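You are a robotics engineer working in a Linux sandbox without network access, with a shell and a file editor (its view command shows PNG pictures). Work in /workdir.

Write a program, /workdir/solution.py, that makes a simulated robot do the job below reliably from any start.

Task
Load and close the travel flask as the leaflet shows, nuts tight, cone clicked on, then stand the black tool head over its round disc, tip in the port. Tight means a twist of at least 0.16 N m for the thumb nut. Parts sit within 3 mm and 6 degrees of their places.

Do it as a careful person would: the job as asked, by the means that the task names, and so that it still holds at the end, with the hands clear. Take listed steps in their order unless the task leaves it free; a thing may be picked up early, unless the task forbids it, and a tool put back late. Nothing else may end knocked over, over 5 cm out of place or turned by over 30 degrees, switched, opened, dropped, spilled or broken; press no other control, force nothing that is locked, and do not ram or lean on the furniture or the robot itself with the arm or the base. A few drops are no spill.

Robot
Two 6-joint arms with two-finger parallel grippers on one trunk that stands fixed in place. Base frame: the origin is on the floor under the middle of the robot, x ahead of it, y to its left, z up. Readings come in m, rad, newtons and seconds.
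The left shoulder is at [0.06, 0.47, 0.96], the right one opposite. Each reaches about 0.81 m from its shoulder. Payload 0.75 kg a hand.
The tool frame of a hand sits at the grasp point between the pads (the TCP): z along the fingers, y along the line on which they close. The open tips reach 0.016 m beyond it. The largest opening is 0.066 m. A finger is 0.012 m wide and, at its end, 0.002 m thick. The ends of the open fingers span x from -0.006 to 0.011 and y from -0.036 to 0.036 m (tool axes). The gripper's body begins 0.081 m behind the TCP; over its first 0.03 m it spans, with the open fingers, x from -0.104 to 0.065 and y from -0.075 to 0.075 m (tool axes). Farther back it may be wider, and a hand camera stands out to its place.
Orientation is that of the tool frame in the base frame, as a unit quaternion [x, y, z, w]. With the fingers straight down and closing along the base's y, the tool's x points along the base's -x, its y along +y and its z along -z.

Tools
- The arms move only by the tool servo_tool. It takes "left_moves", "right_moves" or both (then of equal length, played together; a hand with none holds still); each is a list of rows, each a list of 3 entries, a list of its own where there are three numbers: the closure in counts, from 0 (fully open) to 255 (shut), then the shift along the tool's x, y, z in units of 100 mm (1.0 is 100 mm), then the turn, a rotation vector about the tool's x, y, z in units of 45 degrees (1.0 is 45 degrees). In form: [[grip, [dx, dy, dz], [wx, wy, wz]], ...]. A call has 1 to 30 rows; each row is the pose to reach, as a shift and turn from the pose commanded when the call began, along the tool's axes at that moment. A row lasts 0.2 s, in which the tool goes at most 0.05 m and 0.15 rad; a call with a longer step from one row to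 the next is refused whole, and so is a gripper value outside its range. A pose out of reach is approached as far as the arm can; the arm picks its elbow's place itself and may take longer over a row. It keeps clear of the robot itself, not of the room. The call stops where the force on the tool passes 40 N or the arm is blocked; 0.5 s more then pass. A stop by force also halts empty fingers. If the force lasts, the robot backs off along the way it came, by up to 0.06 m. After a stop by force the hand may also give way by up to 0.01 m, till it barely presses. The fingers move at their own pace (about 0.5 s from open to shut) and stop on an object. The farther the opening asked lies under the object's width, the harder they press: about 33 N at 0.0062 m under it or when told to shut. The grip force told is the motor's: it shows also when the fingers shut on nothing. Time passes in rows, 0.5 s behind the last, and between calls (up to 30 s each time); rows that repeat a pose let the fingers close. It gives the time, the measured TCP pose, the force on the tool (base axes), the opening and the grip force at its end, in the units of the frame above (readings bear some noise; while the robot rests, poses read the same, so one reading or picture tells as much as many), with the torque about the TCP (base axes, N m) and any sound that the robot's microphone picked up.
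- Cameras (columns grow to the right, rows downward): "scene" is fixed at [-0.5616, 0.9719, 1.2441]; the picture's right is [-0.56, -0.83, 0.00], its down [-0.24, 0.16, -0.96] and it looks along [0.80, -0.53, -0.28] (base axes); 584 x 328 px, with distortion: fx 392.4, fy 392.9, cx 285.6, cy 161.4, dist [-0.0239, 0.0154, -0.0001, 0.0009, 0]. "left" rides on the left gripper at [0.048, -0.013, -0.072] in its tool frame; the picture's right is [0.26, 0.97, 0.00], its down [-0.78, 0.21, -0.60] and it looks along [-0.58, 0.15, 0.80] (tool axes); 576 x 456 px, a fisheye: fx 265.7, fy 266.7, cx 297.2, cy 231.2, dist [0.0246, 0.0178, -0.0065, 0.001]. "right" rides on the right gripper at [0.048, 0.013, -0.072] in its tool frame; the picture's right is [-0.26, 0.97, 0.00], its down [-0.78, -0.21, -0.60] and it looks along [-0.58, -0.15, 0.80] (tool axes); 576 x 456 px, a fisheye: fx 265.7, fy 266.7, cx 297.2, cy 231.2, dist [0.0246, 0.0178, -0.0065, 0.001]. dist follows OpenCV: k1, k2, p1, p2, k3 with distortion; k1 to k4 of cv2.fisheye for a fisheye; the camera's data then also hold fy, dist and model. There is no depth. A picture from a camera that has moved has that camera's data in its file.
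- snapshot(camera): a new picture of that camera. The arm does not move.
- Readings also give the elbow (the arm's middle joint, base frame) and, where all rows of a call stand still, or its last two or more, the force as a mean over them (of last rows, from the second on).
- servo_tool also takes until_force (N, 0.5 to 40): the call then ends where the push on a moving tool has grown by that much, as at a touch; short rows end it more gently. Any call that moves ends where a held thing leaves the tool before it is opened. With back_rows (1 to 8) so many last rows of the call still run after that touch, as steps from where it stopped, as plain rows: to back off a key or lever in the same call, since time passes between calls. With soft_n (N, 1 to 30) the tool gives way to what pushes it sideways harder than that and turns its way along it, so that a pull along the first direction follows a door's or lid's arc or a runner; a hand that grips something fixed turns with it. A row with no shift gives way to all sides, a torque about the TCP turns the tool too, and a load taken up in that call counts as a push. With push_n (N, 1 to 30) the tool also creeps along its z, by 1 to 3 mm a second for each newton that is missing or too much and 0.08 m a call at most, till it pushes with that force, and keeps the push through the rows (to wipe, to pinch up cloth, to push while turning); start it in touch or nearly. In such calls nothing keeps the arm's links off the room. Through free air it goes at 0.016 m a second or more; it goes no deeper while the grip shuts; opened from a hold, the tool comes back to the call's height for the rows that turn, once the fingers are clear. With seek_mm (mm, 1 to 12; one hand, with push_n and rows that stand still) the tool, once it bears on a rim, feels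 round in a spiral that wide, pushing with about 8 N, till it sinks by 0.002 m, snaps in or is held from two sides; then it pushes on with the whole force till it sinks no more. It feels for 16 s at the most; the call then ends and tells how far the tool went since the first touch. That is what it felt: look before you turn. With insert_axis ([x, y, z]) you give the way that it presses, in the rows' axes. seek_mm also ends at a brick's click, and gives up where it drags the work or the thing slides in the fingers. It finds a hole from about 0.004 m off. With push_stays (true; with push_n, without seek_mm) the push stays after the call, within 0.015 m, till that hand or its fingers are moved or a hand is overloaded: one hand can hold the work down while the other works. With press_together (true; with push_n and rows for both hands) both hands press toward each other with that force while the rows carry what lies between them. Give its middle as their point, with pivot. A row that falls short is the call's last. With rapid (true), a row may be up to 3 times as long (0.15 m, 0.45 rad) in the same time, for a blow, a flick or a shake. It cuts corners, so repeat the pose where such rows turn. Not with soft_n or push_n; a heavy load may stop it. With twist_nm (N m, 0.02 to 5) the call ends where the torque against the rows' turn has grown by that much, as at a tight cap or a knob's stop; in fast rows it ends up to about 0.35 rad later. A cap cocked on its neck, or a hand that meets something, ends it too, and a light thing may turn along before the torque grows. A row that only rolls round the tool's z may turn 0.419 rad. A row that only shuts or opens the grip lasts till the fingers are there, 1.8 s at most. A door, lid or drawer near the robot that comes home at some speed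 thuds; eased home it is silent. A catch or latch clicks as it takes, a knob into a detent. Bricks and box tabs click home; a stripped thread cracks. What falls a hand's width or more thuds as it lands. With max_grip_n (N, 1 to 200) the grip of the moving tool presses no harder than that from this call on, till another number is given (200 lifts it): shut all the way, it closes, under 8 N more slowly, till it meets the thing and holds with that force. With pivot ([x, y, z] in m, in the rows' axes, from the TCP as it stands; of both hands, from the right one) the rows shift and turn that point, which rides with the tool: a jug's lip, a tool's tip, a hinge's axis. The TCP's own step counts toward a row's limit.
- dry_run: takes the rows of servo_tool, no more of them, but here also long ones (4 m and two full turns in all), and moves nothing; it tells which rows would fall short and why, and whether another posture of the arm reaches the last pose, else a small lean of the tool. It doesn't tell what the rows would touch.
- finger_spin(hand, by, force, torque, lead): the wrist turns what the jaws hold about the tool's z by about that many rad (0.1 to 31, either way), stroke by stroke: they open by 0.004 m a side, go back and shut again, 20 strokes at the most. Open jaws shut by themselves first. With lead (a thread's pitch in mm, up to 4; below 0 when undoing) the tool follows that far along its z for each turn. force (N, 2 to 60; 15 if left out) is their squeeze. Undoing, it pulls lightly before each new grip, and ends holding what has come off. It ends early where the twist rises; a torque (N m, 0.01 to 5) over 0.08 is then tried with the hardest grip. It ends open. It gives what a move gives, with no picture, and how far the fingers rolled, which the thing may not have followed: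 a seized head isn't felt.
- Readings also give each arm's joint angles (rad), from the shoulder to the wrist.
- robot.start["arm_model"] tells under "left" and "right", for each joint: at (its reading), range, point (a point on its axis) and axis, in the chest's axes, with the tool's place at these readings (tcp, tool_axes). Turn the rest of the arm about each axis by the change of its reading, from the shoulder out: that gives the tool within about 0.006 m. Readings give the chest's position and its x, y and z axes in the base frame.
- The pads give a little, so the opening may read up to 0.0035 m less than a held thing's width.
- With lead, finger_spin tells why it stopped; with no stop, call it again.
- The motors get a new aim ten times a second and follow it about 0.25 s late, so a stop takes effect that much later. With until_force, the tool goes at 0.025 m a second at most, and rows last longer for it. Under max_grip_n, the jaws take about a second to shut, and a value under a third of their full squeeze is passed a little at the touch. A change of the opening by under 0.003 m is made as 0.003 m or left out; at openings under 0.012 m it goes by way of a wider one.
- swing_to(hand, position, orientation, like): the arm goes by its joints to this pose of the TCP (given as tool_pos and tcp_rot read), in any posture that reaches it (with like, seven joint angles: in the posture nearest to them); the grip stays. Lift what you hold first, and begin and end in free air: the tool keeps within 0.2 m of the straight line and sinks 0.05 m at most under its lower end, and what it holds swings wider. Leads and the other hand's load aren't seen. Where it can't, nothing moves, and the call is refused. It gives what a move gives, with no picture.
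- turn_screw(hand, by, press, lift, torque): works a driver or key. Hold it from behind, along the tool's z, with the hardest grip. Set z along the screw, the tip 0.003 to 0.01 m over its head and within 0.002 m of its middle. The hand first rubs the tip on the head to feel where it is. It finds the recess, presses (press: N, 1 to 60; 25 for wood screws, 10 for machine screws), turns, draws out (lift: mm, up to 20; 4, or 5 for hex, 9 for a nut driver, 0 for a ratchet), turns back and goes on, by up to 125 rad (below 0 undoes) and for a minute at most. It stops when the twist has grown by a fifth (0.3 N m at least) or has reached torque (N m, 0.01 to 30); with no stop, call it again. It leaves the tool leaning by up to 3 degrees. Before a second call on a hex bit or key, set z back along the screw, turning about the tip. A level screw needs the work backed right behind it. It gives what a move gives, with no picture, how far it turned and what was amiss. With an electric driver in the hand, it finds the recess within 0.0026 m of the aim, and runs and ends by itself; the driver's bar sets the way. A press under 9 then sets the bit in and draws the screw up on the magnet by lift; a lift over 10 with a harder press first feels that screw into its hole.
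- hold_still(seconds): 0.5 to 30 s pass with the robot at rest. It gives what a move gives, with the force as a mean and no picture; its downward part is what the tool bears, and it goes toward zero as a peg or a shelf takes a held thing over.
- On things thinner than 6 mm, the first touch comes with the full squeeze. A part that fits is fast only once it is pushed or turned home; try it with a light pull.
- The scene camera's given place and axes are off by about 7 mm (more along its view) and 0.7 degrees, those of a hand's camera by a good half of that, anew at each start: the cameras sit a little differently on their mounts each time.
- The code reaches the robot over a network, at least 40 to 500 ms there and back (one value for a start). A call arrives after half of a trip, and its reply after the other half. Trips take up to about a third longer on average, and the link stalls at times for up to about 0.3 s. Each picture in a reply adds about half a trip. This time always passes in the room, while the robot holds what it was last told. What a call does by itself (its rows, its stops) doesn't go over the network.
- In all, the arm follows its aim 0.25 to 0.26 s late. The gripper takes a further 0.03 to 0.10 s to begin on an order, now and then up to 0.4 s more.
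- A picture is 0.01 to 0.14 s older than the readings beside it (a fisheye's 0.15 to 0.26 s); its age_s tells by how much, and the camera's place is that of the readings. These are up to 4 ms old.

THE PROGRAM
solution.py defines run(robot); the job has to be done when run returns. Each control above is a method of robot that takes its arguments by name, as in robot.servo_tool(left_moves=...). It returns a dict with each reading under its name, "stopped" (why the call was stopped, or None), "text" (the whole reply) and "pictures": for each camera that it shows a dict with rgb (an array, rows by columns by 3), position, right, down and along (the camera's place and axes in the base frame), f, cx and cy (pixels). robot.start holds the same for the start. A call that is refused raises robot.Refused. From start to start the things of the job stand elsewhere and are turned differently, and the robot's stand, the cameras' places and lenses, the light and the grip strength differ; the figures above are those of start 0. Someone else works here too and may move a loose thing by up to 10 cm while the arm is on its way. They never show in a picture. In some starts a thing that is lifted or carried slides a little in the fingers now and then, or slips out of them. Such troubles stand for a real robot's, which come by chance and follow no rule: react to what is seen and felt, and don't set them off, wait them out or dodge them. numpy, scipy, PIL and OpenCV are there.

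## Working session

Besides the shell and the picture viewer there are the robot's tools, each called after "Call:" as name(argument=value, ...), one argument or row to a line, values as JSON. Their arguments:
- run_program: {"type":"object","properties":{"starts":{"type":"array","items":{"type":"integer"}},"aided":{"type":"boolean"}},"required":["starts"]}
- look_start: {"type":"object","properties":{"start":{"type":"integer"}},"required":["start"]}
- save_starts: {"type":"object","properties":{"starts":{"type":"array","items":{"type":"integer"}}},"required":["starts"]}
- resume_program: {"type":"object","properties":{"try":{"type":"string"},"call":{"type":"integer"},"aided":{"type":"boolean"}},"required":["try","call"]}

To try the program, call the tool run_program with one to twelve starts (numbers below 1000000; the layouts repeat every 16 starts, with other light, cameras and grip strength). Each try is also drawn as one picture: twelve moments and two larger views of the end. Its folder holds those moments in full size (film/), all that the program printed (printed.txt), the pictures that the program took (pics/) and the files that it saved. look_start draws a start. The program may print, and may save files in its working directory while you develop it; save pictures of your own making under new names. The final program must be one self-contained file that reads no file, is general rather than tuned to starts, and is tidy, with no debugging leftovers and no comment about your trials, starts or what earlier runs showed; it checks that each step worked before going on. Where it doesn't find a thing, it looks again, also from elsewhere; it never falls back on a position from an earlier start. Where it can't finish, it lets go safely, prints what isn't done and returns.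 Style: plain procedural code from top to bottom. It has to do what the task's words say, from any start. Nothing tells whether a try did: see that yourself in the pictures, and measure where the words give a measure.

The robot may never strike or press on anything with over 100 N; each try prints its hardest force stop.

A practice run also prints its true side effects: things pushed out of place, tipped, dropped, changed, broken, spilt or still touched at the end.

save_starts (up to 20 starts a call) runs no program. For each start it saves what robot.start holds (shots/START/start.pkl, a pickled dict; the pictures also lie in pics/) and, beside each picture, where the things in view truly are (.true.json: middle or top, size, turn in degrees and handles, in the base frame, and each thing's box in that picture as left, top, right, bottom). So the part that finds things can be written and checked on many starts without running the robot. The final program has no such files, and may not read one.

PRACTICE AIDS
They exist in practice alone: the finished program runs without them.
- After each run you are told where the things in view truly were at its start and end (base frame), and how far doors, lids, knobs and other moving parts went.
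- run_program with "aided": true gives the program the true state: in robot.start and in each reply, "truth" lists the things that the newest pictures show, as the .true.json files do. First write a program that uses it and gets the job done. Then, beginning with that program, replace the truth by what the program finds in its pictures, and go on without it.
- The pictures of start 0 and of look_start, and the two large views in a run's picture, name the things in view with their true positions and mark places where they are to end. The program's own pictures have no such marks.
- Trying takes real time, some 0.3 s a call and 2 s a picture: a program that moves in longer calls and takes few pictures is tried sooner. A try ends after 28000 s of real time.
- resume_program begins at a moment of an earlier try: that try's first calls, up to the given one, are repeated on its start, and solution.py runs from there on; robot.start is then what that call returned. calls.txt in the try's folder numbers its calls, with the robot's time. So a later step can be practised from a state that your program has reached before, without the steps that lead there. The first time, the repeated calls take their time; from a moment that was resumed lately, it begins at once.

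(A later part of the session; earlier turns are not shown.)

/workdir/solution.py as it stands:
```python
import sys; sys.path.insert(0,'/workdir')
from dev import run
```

```bash
cd /workdir && sed -n 1500,2090p final.py
```

```text
def turn_lid(views, T):
    """The lid's pose T, turned so that its holes lie on dark spots if the pictures show any."""
    angles = np.arange(0, 180, 0.25) * DEG
    spots = np.vstack([circle(r * MM, LID_TOP, 8, y=y)[:, :3] for y in (-STUD_OFFSET, STUD_OFFSET) for r in (1.8, 5)])
    points, darkness = apply(T @ turn(Z, angles), spots), 0
    for view in views:
        pixels = project(view, points)
        shade = sample(view.image, pixels).mean(-1).reshape(-1, 2, 2, 8)
        seen = visible(view, points.reshape(-1, 3), view.others).reshape(-1, 2, 16).all(-1)
        darkness = darkness + (seen * np.maximum(shade[:, :, 1].min(-1) - shade[:, :, 0].mean(-1), 0)).sum(1)
    return T @ turn(Z, (angles[darkness.argmax()] + np.pi / 2) % np.pi - np.pi / 2) if darkness.max() > 0.06 else T


def survey():
    """Look over the board with both hands and find all parts."""
    left, right = cell.arms
    views = calibrate(left)
    fit_flask(views[0], 3)
    right.base = shift(*left.state[BASE][:3]) @ right.base
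    views += calibrate(right)
    for point in ((0.15, -0.19, 0), (0.05, -0.36, 0), (-0.1, -0.38, 0), (-0.11, -0.24, 0)):
        views.append(look_at(point, 0.15, arms=[right]))
    views = [view for view in views if view and view.localised]
    for part in cell.parts:
        found = detect(part, views)
        if believable(found):
            part.pose = found.pose
    for part in cell.parts:
        if part.pose is None:
            search(part)


# ---------------------------------------------------------------- taking and placing

def squeeze(arm):
    arm.grip = 255
    play(arm, np.array([arm.aim] * 4))


def drop_from_hand(arm):
    """Note that a hand no longer holds its part."""
    part = arm.part
    part.pose, part.arm, arm.part = pose_of(part), None, None


def measure_in_hand(arm):
    """Look at the held part, and keep how it sits between the fingers, where it may have slid or swung down."""
    part = arm.part
    views, tool = [prospect(look(arm), part)], tool_pose(arm)
    shifts, turns = np.array(part.shape.play)
    found = fit_part(part, views, tool @ part.gripped, shifts, turns)
    swings = np.zeros(3) if believable(found) else np.r_[np.zeros(8), np.arange(-100, 101, 10) * DEG]
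    pads = shift(PAD_MIDDLE, 0, 8 * MM)
    slid = best_fit(part, views, tool @ pads @ turn(Y, swings) @ inverse(pads) @ part.gripped,
                    3 * shifts + [0, 0, 1.5 * len(swings) ** 0.5], 2.5 * turns)
    likely = ((slid.pose - found.pose) @ part.shape.balance)[Z, 3] < -1 * MM or found.support < 0.45
    if likely and slid.score > found.score + 0.12 and slid.support > max(found.support + 0.05, 0.4):
        found, part.gripped = slid, inverse(tool) @ slid.pose
    if found.support > 0.4:
        part.in_hand = inverse(tool) @ found.pose


def retreat(arm):
    """Draw a hand back along its fingers, or more steeply if something is in the way."""
    tool = tool_pose(arm)
    ways = [[shift(*BACK_OFF * unit(steep * UP - tool[:3, Z])) @ tool] for steep in (0, 0.5, 1.5, 10)]
    glide(arm, *roomiest(arm, ways), pace=FAST / 2)


def still_suits(part, hop, planned):
    """Whether a grip that was planned for one pose of a part also serves for the pose now known."""
    change = length(gap(planned, part.pose) * [1, 1, 1, 0.04, 0.04, 0])
    return change < 7 * MM or change < 20 * MM and np.isfinite(
        working_cost(cell.arms[hop.side], part, (part.pose @ hop.grip)[None])[0])


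def reach_for(part, hop):
    """Bring the open fingers round a part, looking on the way. Tells whether all went as planned."""
    arm, planned = cell.arms[hop.side], part.pose
    set_opening(arm, part.shape.opening)
    travel(arm, part.pose @ hop.grip @ shift(z=-BACK_OFF))
    for away in (14 * MM, 0):
        view = look(arm)
        seen = refit(part, [view])
        if not seen:
            search(part, [view])
        if not seen or not still_suits(part, hop, planned):
            part.failed_grips.append((hop.side, planned @ hop.grip, 0.5))
            return False
        if away and others_moved(view, part):
            return False
        glide(arm, part.pose @ hop.grip @ shift(z=-away))
    steer(arm, part.pose @ hop.grip, 1.3 * MM, tries=2)
    return True


def grasp(part, hop):
    """Grip a part as planned. Tells whether the fingers have it."""
    arm = cell.arms[hop.side]
    if not reach_for(part, hop):
        return False
    miss = gap(part.pose @ hop.grip, tool_pose(arm))
    if length(miss[:3]) < 4.5 * MM:
        squeeze(arm)
        if holds(arm, part.shape):
            return True
    part.failed_grips.append((hop.side, part.pose @ hop.grip, 2))
    set_opening(arm, part.shape.opening)
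    retreat(arm)
    return False


def take(part, hop):
    """Grip a part as planned and lift it. Tells whether the hand has it."""
    if not grasp(part, hop):
        return False
    arm = cell.arms[hop.side]
    start, ways = tool_pose(arm), ways_up(part, arm)
    part.in_hand = inverse(start) @ part.pose
    part.in_hand[Y, 3] = inverse(hop.grip)[Y, 3]
    if part.shape is not LID:
        part.in_hand = tipped(part.in_hand, unit(part.in_hand[:3, Z] * [1, 0, 1]))
        part.in_hand = part.in_hand @ turn(Z, np.arctan2(-part.in_hand[Y, X], part.in_hand[Y, Y]))
    part.gripped, part.arm, arm.part = part.in_hand, arm, part
    way = roomiest(arm, [[step @ start for step in way] for way in ways])
    glide(arm, *way)
    if (way[-1] - tool_pose(arm))[Z, 3] > 18 * MM:
        glide(arm, shift(z=(start - tool_pose(arm))[Z, 3]) @ tool_pose(arm))
        part.failed_grips.append((hop.side, start, 2))
        let_go(arm)
        return False
    measure_in_hand(arm)
    return True


def drag(tool, hop):
    """Drag the tool head by its gripped tip, while its heavy end stays on the bench."""
    arm = cell.arms[hop.side]
    start = shift(z=11 * MM) @ tool_pose(arm)
    swung, pulled = plan_drag(tool, arm, start)
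    glide(arm, start, between(start, swung @ start, 0.5), swung @ start, pulled @ start)
    dragged = tool_pose(arm) @ inverse(start) @ tool.pose
    heading = turn(Z, np.arctan2(*dragged[1::-1, Z]) - np.arctan2(*tool.pose[1::-1, Z]))
    tool.pose = resting(TOOL, heading @ frame(tool.pose[:3, :3]), (dragged @ TOOL.middle)[:2, 3])
    glide(arm, tool.pose @ hop.grip, pace=CREEP)
    set_opening(arm, tool.shape.opening)
    retreat(arm)


def best_turn(part, T, rise):
    """The turn of pose T in which the hand can best leave the part that it holds; None if there is none."""
    poses = T @ part.shape.spins
    cost = working_cost(part.arm, part, poses @ inverse(part.in_hand), shift(z=rise), eased=True)
    return poses[cost.argmin()] if np.isfinite(cost.min()) else None


def hover(part, place, height):
    """Bring a held part over its place, looking and correcting till it hangs there."""
    arm = part.arm
    for _ in range(3):
        glide(arm, shift(z=height) @ place @ inverse(part.in_hand))
        measure_in_hand(arm)
        miss = (pose_of(part) - place)[:2, 3]
        if length(miss) < 1 * MM:
            break


def let_go(arm):
    shape = arm.part.shape
    drop_from_hand(arm)
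    set_opening(arm, shape.opening)
    retreat(arm)


def height_over(part, place):
    return pose_of(part)[2, 3] - place[2, 3]


def sink(part, place):
    """Lower a held part into its place, a little at a time, till it is there or meets something."""
    start = height_over(part, place)
    for height in np.linspace(start, -1.5 * MM, int(abs(start) / (12 * MM)) + 2)[1:]:
        glide(part.arm, shift(z=height) @ place @ inverse(part.in_hand), pace=CREEP)
        if height_over(part, place) > height + 4 * MM:
            break


def feel_for_hole(arm):
    play(arm, np.array([arm.aim] * 3), push_n=6, seek_mm=4, insert_axis=(-tool_pose(arm)[Z, :3]).tolist())


def insert(part, place, depth):
    """Lower a held part into a seat that is so deep. Gives the seat's pose, or None if the part does not go in."""
    arm, on_flask = part.arm, inverse(cell.flask) @ place
    for attempt in range(6):
        hover(part, place, depth + 3 * MM)
        sink(part, place)
        if height_over(part, place) > 2.5 * MM and attempt % 2 and part.shape is not TOOL:
            feel_for_hole(arm)
        if height_over(part, place) < (2.5 * MM if attempt < 2 else min(0.6 * depth, 5 * MM)):
            return place
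        if attempt % 2:
            glide(arm, shift(z=depth + 15 * MM) @ place @ inverse(part.in_hand))
            cell.flask_still = False
            cell.flask_still = fit_flask(look(arm), 10)
            place = cell.flask @ on_flask
            if not cell.flask_still:
                break
    return None


def lies_at(part, T, place):
    """Whether a part seen at pose T lies in its place; if so, that is kept as its pose."""
    off = gap(place @ part.shape.middle, T @ part.shape.middle)
    fine = length(off[:3]) < 3 * MM and length(off[3:5]) < 6 * DEG
    if fine:
        part.pose = frame(place[:3, :3], (*(T @ part.shape.middle)[:2, 3], place[Z, 3]))
    return fine


def sits_in(part, place, view):
    """Whether a picture shows a part in its place."""
    found = fit_part(part, [prospect(view, part)], place, 1.5, (2, 2, 0.1))
    return found.support > 0.4 and found.filled > 0.25 and lies_at(part, found.pose, place)


def carry(part, T, rise):
    """Take a held part to above a pose, turned to suit the hand. Gives that turn; None if the grip allows none."""
    for _ in range(3):
        place, before = best_turn(part, T, rise), part.in_hand
        if place is None:
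            return None
        travel(part.arm, shift(z=rise) @ place @ inverse(before))
        measure_in_hand(part.arm)
        if length(gap(before, part.in_hand) * [1, 1, 1, 0.06, 0.06, 0]) < 12 * MM:
            return place
    return None


def set_down(part, wished):
    """Put a held part down on the board, as near to a wished pose as is free."""
    arm, tried = part.arm, []
    for _ in range(5):
        spots = sorted(free_spots(part, any_tilt=True), key=lambda spot: (
            spot[1] + length(gap(wished, spot[0]) * [30, 30, 0, 3, 3, 0]) + 2 * max(lean(spot[0]) - lean(wished), 0)))
        spot = next((T for T, _ in spots if all(length((T - other)[:2, 3]) > 20 * MM for other in tried)
                     and best_turn(part, T, LIFT) is not None), None)
        if spot is None:
            break
        place = carry(part, spot, LIFT)
        if place is None or others_moved(arm.view, part):
            continue
        glide(arm, shift(z=5 * MM) @ place @ inverse(part.in_hand))
        sink(part, place)
        if height_over(part, place) < 5 * MM:
            return let_go(arm)
        tried.append(spot)
        glide(arm, shift(z=LIFT) @ tool_pose(arm))
        measure_in_hand(arm)
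    raise Trouble(f"there is no room to put the {part.name} down")


def dislodge(part):
    """Move a part that no usual grip reaches: the tool head by its tip, a puck by its body.

    Tells whether there is any such grip.
    """
    shape = part.shape
    part.shape = shape.last_resort or shape
    try:
        table = take_table(part)
        if part.shape is shape or not np.isfinite(table.min()):
            return False
        hop = new_hop(part, table, *np.unravel_index(table.argmin(), table.shape)[:2])
        if shape is TOOL and grasp(part, hop):
            drag(part, hop)
        if shape is PUCK and take(part, hop):
            set_down(part, shift(0, -0.2) @ turn(Y, 45 * DEG))
        return True
    finally:
        part.shape = shape


def fetch(part, goal):
    """Bring a part to above its goal, setting it down between grips if need be. Gives the turn of the goal to use."""
    second_looks = []
    for _ in range(16):
        hop = plan(part, goal)
        if hop is None:
            if not dislodge(part):
                look_again(part, second_looks)
            continue
        if not take(part, hop):
            continue
        if hop.last:
            place = carry(part, cell.flask @ goal.on_flask, goal.rise)
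            if place is not None:
                return place
            goal.grip_costs[hop.side, hop.kind] += 2
        set_down(part, part.pose if hop.last else hop.place)
        goal.stops.append(part.pose)
    raise Trouble(f"the {part.name} could not be gripped")


# ---------------------------------------------------------------- screwing and pressing

# The twist that shows a nut to have reached the lid, and those asked of it in turn to call it tight.
SEATED_TWIST, TIGHT_TWISTS = 0.1, (0.18, 0.18, 0.17, 0.16, 0.16)
# So far a nut is sure to run free on its thread, and so far it is turned at most.
FREE_RUN, LONGEST_RUN = 5.6 * 2 * np.pi, 9 * 2 * np.pi


def plan_stroke(nut):
    """The best clockwise stroke round a nut: arm, the hand's pose on the nut at its start, and its angle."""
    step, best = 5 * DEG, None
    for arm in cell.arms:
        for pitch, grip in zip(PITCHES, NUT.grips):
            grips = turn(Z, -step * np.arange(144)) @ grip
            fine = np.isfinite(working_cost(arm, nut, nut.pose @ grips))
            fine[1:] &= abs(np.diff(joints_for(arm, nut.pose @ grips), axis=0)).max(1) < 3 * step
            edges = np.flatnonzero(np.diff(np.r_[0, fine, 0]))
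            for first, end in edges.reshape(-1, 2):
                angle = min((end - first - 4) * step, (325 if pitch == 0 else 115) * DEG)
                worth = angle / (0.25 + abs(pitch)) - 0.1 * (pitch < 0)
                if angle > 30 * DEG and (best is None or worth > best.worth):
                    best = Record(arm=arm, grip=grips[first + 2], angle=angle, upright=pitch == 0, worth=worth)
    if best is None:
        raise Trouble(f"no hand can turn the {nut.name}")
    return best


def twist(nut, stroke, angle, **options):
    """Turn the hand clockwise about a nut, all in one call. Tells whether the robot stopped it."""
    arm = stroke.arm
    if stroke.upright:
        return roll(arm, angle, max(angle / 27, 0.02), **options)
    tool = tool_pose(arm)
    axis = shift(*apply(tool, apply(inverse(tool) @ nut.pose, [[0, 0, 10 * MM]]) * [1, 0, 1])[0])
    way = axis @ turn(Z, np.linspace(0, -angle, 20)[1:]) @ inverse(axis) @ tool
    return move(arm, joints_for(arm, way), max(angle / 20, 0.02) / 9, **options)


def follow_nut(nut, view):
    """Fit a nut on its stud, and let the flask's known place follow it."""
    views = [prospect(view, nut)]
    found = fit_part(nut, views, nut.pose, (2.5, 2.5, 2), 0.05)
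    if not believable(found):
        found = best_fit(nut, views, [nut.pose] * 10, (5, 5, 2), 0.05)
    if found.support > 0.3 and found.colour > 0.3:
        slide_flask(shift(*(found.pose - nut.pose)[:2, 3]))


def grip_nut(nut, stroke, look_first):
    """Open the fingers, go back to the start of the stroke and grip the nut again. Tells whether they have it."""
    arm = stroke.arm
    set_opening(arm, NUT.opening + 6 * MM)
    start = nut.pose @ stroke.grip
    if stroke.upright:
        roll(arm, joints_for(arm, start)[5] - arm.q[5], 0.38)
    else:
        turned = np.arctan2(*start[1::-1, Y]) - np.arctan2(*tool_pose(arm)[1::-1, Y])
        way = turn(Z, np.linspace(0.2 - (turned + 0.2) % (2 * np.pi), 0, 20)[1:])
        move(arm, joints_for(arm, nut.pose @ way @ stroke.grip))
    if look_first:
        follow_nut(nut, look(arm))
    steer(arm, nut.pose @ stroke.grip, 1.2 * MM, tries=2)
    squeeze(arm)
    return holds(arm, NUT)


def make_strokes(nut, stroke):
    """Turn a nut stroke by stroke, the last ones slowly. Tells whether the wrist felt it tight."""
    for count in range(int(LONGEST_RUN / min(stroke.angle, 120 * DEG))):
        if not grip_nut(nut, stroke, stroke.upright or count % 3 == 0):
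            return False
        angle = min(stroke.angle, max(FREE_RUN - nut.turned, 150 * DEG))
        stopped = twist(nut, stroke, angle, twist_nm=SEATED_TWIST)
        nut.turned += angle
        if stopped and nut.turned > FREE_RUN / 2:
            if not grip_nut(nut, stroke, True):
                return False
            tight = twist(nut, stroke, 0.5, twist_nm=TIGHT_TWISTS[nut.tests])
            nut.tests += 1
            if tight or nut.tests == len(TIGHT_TWISTS):
                twist(nut, stroke, 0.15)
                return tight
        if nut.turned > LONGEST_RUN:
            break
    return False


def screw_down(nut, seat):
    """Screw a nut that sits on its stud down to a seat, given in the flask's frame, till it is tight."""
    nut.turned = 0
    for _ in range(3):
        nut.pose, nut.tests = shift(*(cell.flask @ seat)[:3, 3]), 0
        stroke = plan_stroke(nut)
        set_opening(stroke.arm, NUT.opening + 6 * MM)
        travel(stroke.arm, nut.pose @ stroke.grip @ shift(z=-BACK_OFF))
        follow_nut(nut, look(stroke.arm))
        glide(stroke.arm, nut.pose @ stroke.grip)
        cell.flask_still = False
        tight = make_strokes(nut, stroke)
        set_opening(stroke.arm, NUT.opening + 6 * MM)
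        follow_nut(nut, look(stroke.arm))
        down = sits_in(nut, nut.pose, stroke.arm.view)
        retreat(stroke.arm)
        nut.pose = cell.flask @ seat
        follow_flask()
        if tight and down:
            return
    raise Trouble(f"the {nut.name} does not get tight")


def press(arm, force):
    """Push straight down with the finger tips, with about so many newtons, and ease off again."""
    tips = (forward(arm.q) @ shift(PAD_MIDDLE, 0, FINGER_TIP))[:3, 3]
    push, sagged = SAG * torques(arm.q, tips, -force * UP), sag(arm, arm.q)
    rest = arm.q - sagged
    lead = push + slack(sagged - push) * np.clip(push / 0.002, -1, 1)
    play(arm, rest + lead * np.minimum(np.arange(1, 19) / 15, 1)[:, None])
    play(arm, np.linspace(arm.aim, rest, 6))


def click_on(cone):
    """Press on the cone's top with the finger tips, ever harder, till it is heard to snap home."""
    poses = (cone.pose @ shift(z=CONE.height) @ ROUND[:, None] @ turn(Y, np.pi + PITCHES)
             @ shift(-PAD_MIDDLE, 0, -FINGER_TIP)).reshape(-1, 4, 4)
    costs = np.array([working_cost(arm, cone, poses, shift(z=LIFT)) for arm in cell.arms])
    if not np.isfinite(costs.min()):
        raise Trouble("no hand can press on the cone")
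    side, best = np.unravel_index(costs.argmin(), costs.shape)
    arm, T, snapped = cell.arms[side], poses[best], False
    set_opening(arm, 25 * MM)
    travel(arm, shift(z=LIFT) @ T)
    for force in (28, 34, 40, 46):
        look(arm)
        glide(arm, shift(z=5 * MM) @ T)
        steer(arm, shift(z=5 * MM) @ T, 1.5 * MM, tries=2)
        glide(arm, T, pace=CREEP)
        press(arm, force)
        glide(arm, shift(z=15 * MM) @ T)
        snapped = any(word in sound for sound in cell.sounds for word in ("snap", "click"))
        if snapped:
            break
    retreat(arm)
    if not snapped:
        raise Trouble("the cone does not click on")


# ---------------------------------------------------------------- the job

PARTS = [("lid", LID, "white"), ("disc", DISC, "white"), ("teal puck", PUCK, "teal"), ("purple puck", PUCK, "purple"),
         ("orange puck", PUCK, "orange"), ("tool head", TOOL, "black"), ("cone", CONE, "black"),
         ("first nut", NUT, "brass"), ("second nut", NUT, "brass")]


def set_up(robot):
    cell.robot, cell.flask, cell.flask_still, cell.sounds = robot, np.eye(4), True, []
    cell.arms = [new_arm("left", 1), new_arm("right", -1)]
    cell.parts = [Record(name=name, shape=shape, colour=colour, pose=None, arm=None, seat=None, seated=False,
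                         failed_grips=[]) for name, shape, colour in PARTS]
    take_readings(robot.start)
    for arm in cell.arms:
        lose_aim(arm)


def recover(part):
    """Get the hand out of the way after a part has slipped from it, and find the part."""
    arm = part.arm
    drop_from_hand(arm)
    set_opening(arm, part.shape.opening)
    retreat(arm)
    search(part, [look(arm)])


def try_to_put_in(part, goal):
    """Fetch a part, lower it into its place and let go. Tells whether a picture then shows it there."""
    if not cell.flask_still:
        follow_flask()
    place = fetch(part, goal)
    arm, place = part.arm, insert(part, place, goal.depth)
    if place is None:
        set_down(part, part.pose)
        cell.flask_still = False
        return False
    let_go(arm)
    if sits_in(part, place, look(arm)):
        return True
    search(part, [arm.view])
    return lies_at(part, part.pose, place)


def put_in(part, place, rise, depth, weight=2, grip_costs=0):
    """Bring a part to a place on the flask, into a seat that is so deep, lowering it from a height of rise.

    weight tells how much an easy pose of the hand counts there, grip_costs which grips are less welcome.
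    """
    goal = Record(on_flask=inverse(cell.flask) @ place, rise=rise, depth=depth, weight=weight, stops=[],
                  grip_costs=np.zeros((len(cell.arms), len(part.shape.grips))) + grip_costs)
    for _ in range(8):
        try:
            part.seated = try_to_put_in(part, goal)
        except Lost:
            recover(part)
            part.seated = lies_at(part, part.pose, cell.flask @ goal.on_flask)
        if part.seated:
            return
    raise Trouble(f"the {part.name} does not go into its place")


def load_puck(puck):
    put_in(puck, cell.flask @ puck.seat, 62 * MM, 8 * MM)


def lay_lid(lid):
    put_in(lid, cell.flask @ shift(z=FLANGE), 40 * MM, 26 * MM)


def fasten_nut(nut, side):
    stud = shift(0, side * STUD_OFFSET, STUD_TOP)
    put_in(nut, cell.flask @ stud @ shift(z=-6 * MM), 26 * MM, 6 * MM, 4, 3 * (lean(NUT.grips) < 179 * DEG))
    screw_down(nut, shift(0, side * STUD_OFFSET, FLANGE + LID_TOP + 0.7 * MM))


def lay_disc(disc, lid):
    put_in(disc, lid.pose @ shift(z=RECESS), 35 * MM, LID_TOP - RECESS)


def fasten_cone(cone, disc):
    cell.sounds.clear()
    put_in(cone, disc.pose @ shift(z=DISC_TOP + 1 * MM), 30 * MM, 11 * MM)
    click_on(cone)


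def stand_tool(tool, cone):
    put_in(tool, cone.pose @ shift(z=CONE.height - 46 * MM), 75 * MM, 51 * MM, 1, 2 * TOOL.grip_costs)


def steps():
    lid, disc, teal, purple, orange, tool, cone, first_nut, second_nut = cell.parts
    return [("find the flask", find_flask), ("find the parts", survey),
            ("load the teal puck", load_puck, teal), ("load the purple puck", load_puck, purple),
            ("load the orange puck", load_puck, orange), ("lay the lid on", lay_lid, lid),
            ("tighten the first nut", fasten_nut, first_nut, 1),
            ("tighten the second nut", fasten_nut, second_nut, -1),
            ("lay the disc in", lay_disc, disc, lid), ("click the cone on", fasten_cone, cone, disc),
            ("stand the tool head in the port", stand_tool, tool, cone)]


def lay_down(part):
    """Lower a held part straight down till it meets something, and let go."""
    drops = np.arange(400) * MM
    room = room_at(apply(shift(z=-drops) @ pose_of(part), part.shape.skin), [part]).min(1)
    glide(part.arm, shift(z=-drops[np.argmax(room < 1 * MM)]) @ tool_pose(part.arm))
    let_go(part.arm)


def clear_hand(arm):
    """Put down what a hand still holds, and take the hand away from the work."""
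    with suppress(*MISHAPS):
        if arm.part:
            set_down(arm.part, arm.part.pose)
    with suppress(*MISHAPS):
        if arm.part:
            lay_down(arm.part)
    with suppress(*MISHAPS):
        if arm.part:
            drop_from_hand(arm)
        if arm.grip == 255:
            set_opening(arm, arm.opening + 12 * MM)
        park(arm)


def run(robot):
    set_up(robot)
    to_do = steps()
    try:
        while to_do:
            _, step, *arguments = to_do[0]
            step(*arguments)
            to_do.pop(0)
    except MISHAPS as mishap:
        print(f"Stopped: {mishap}. Not done: {', '.join(name for name, *_ in to_do)}.")
    for arm in sorted(cell.arms, key=lambda arm: arm.parked):
        clear_hand(arm)
```

```bash
cd /workdir && cp final.py solution.py && cp final.py final_034.py && python3 -c "import solution"
```

```text
(no output)
```

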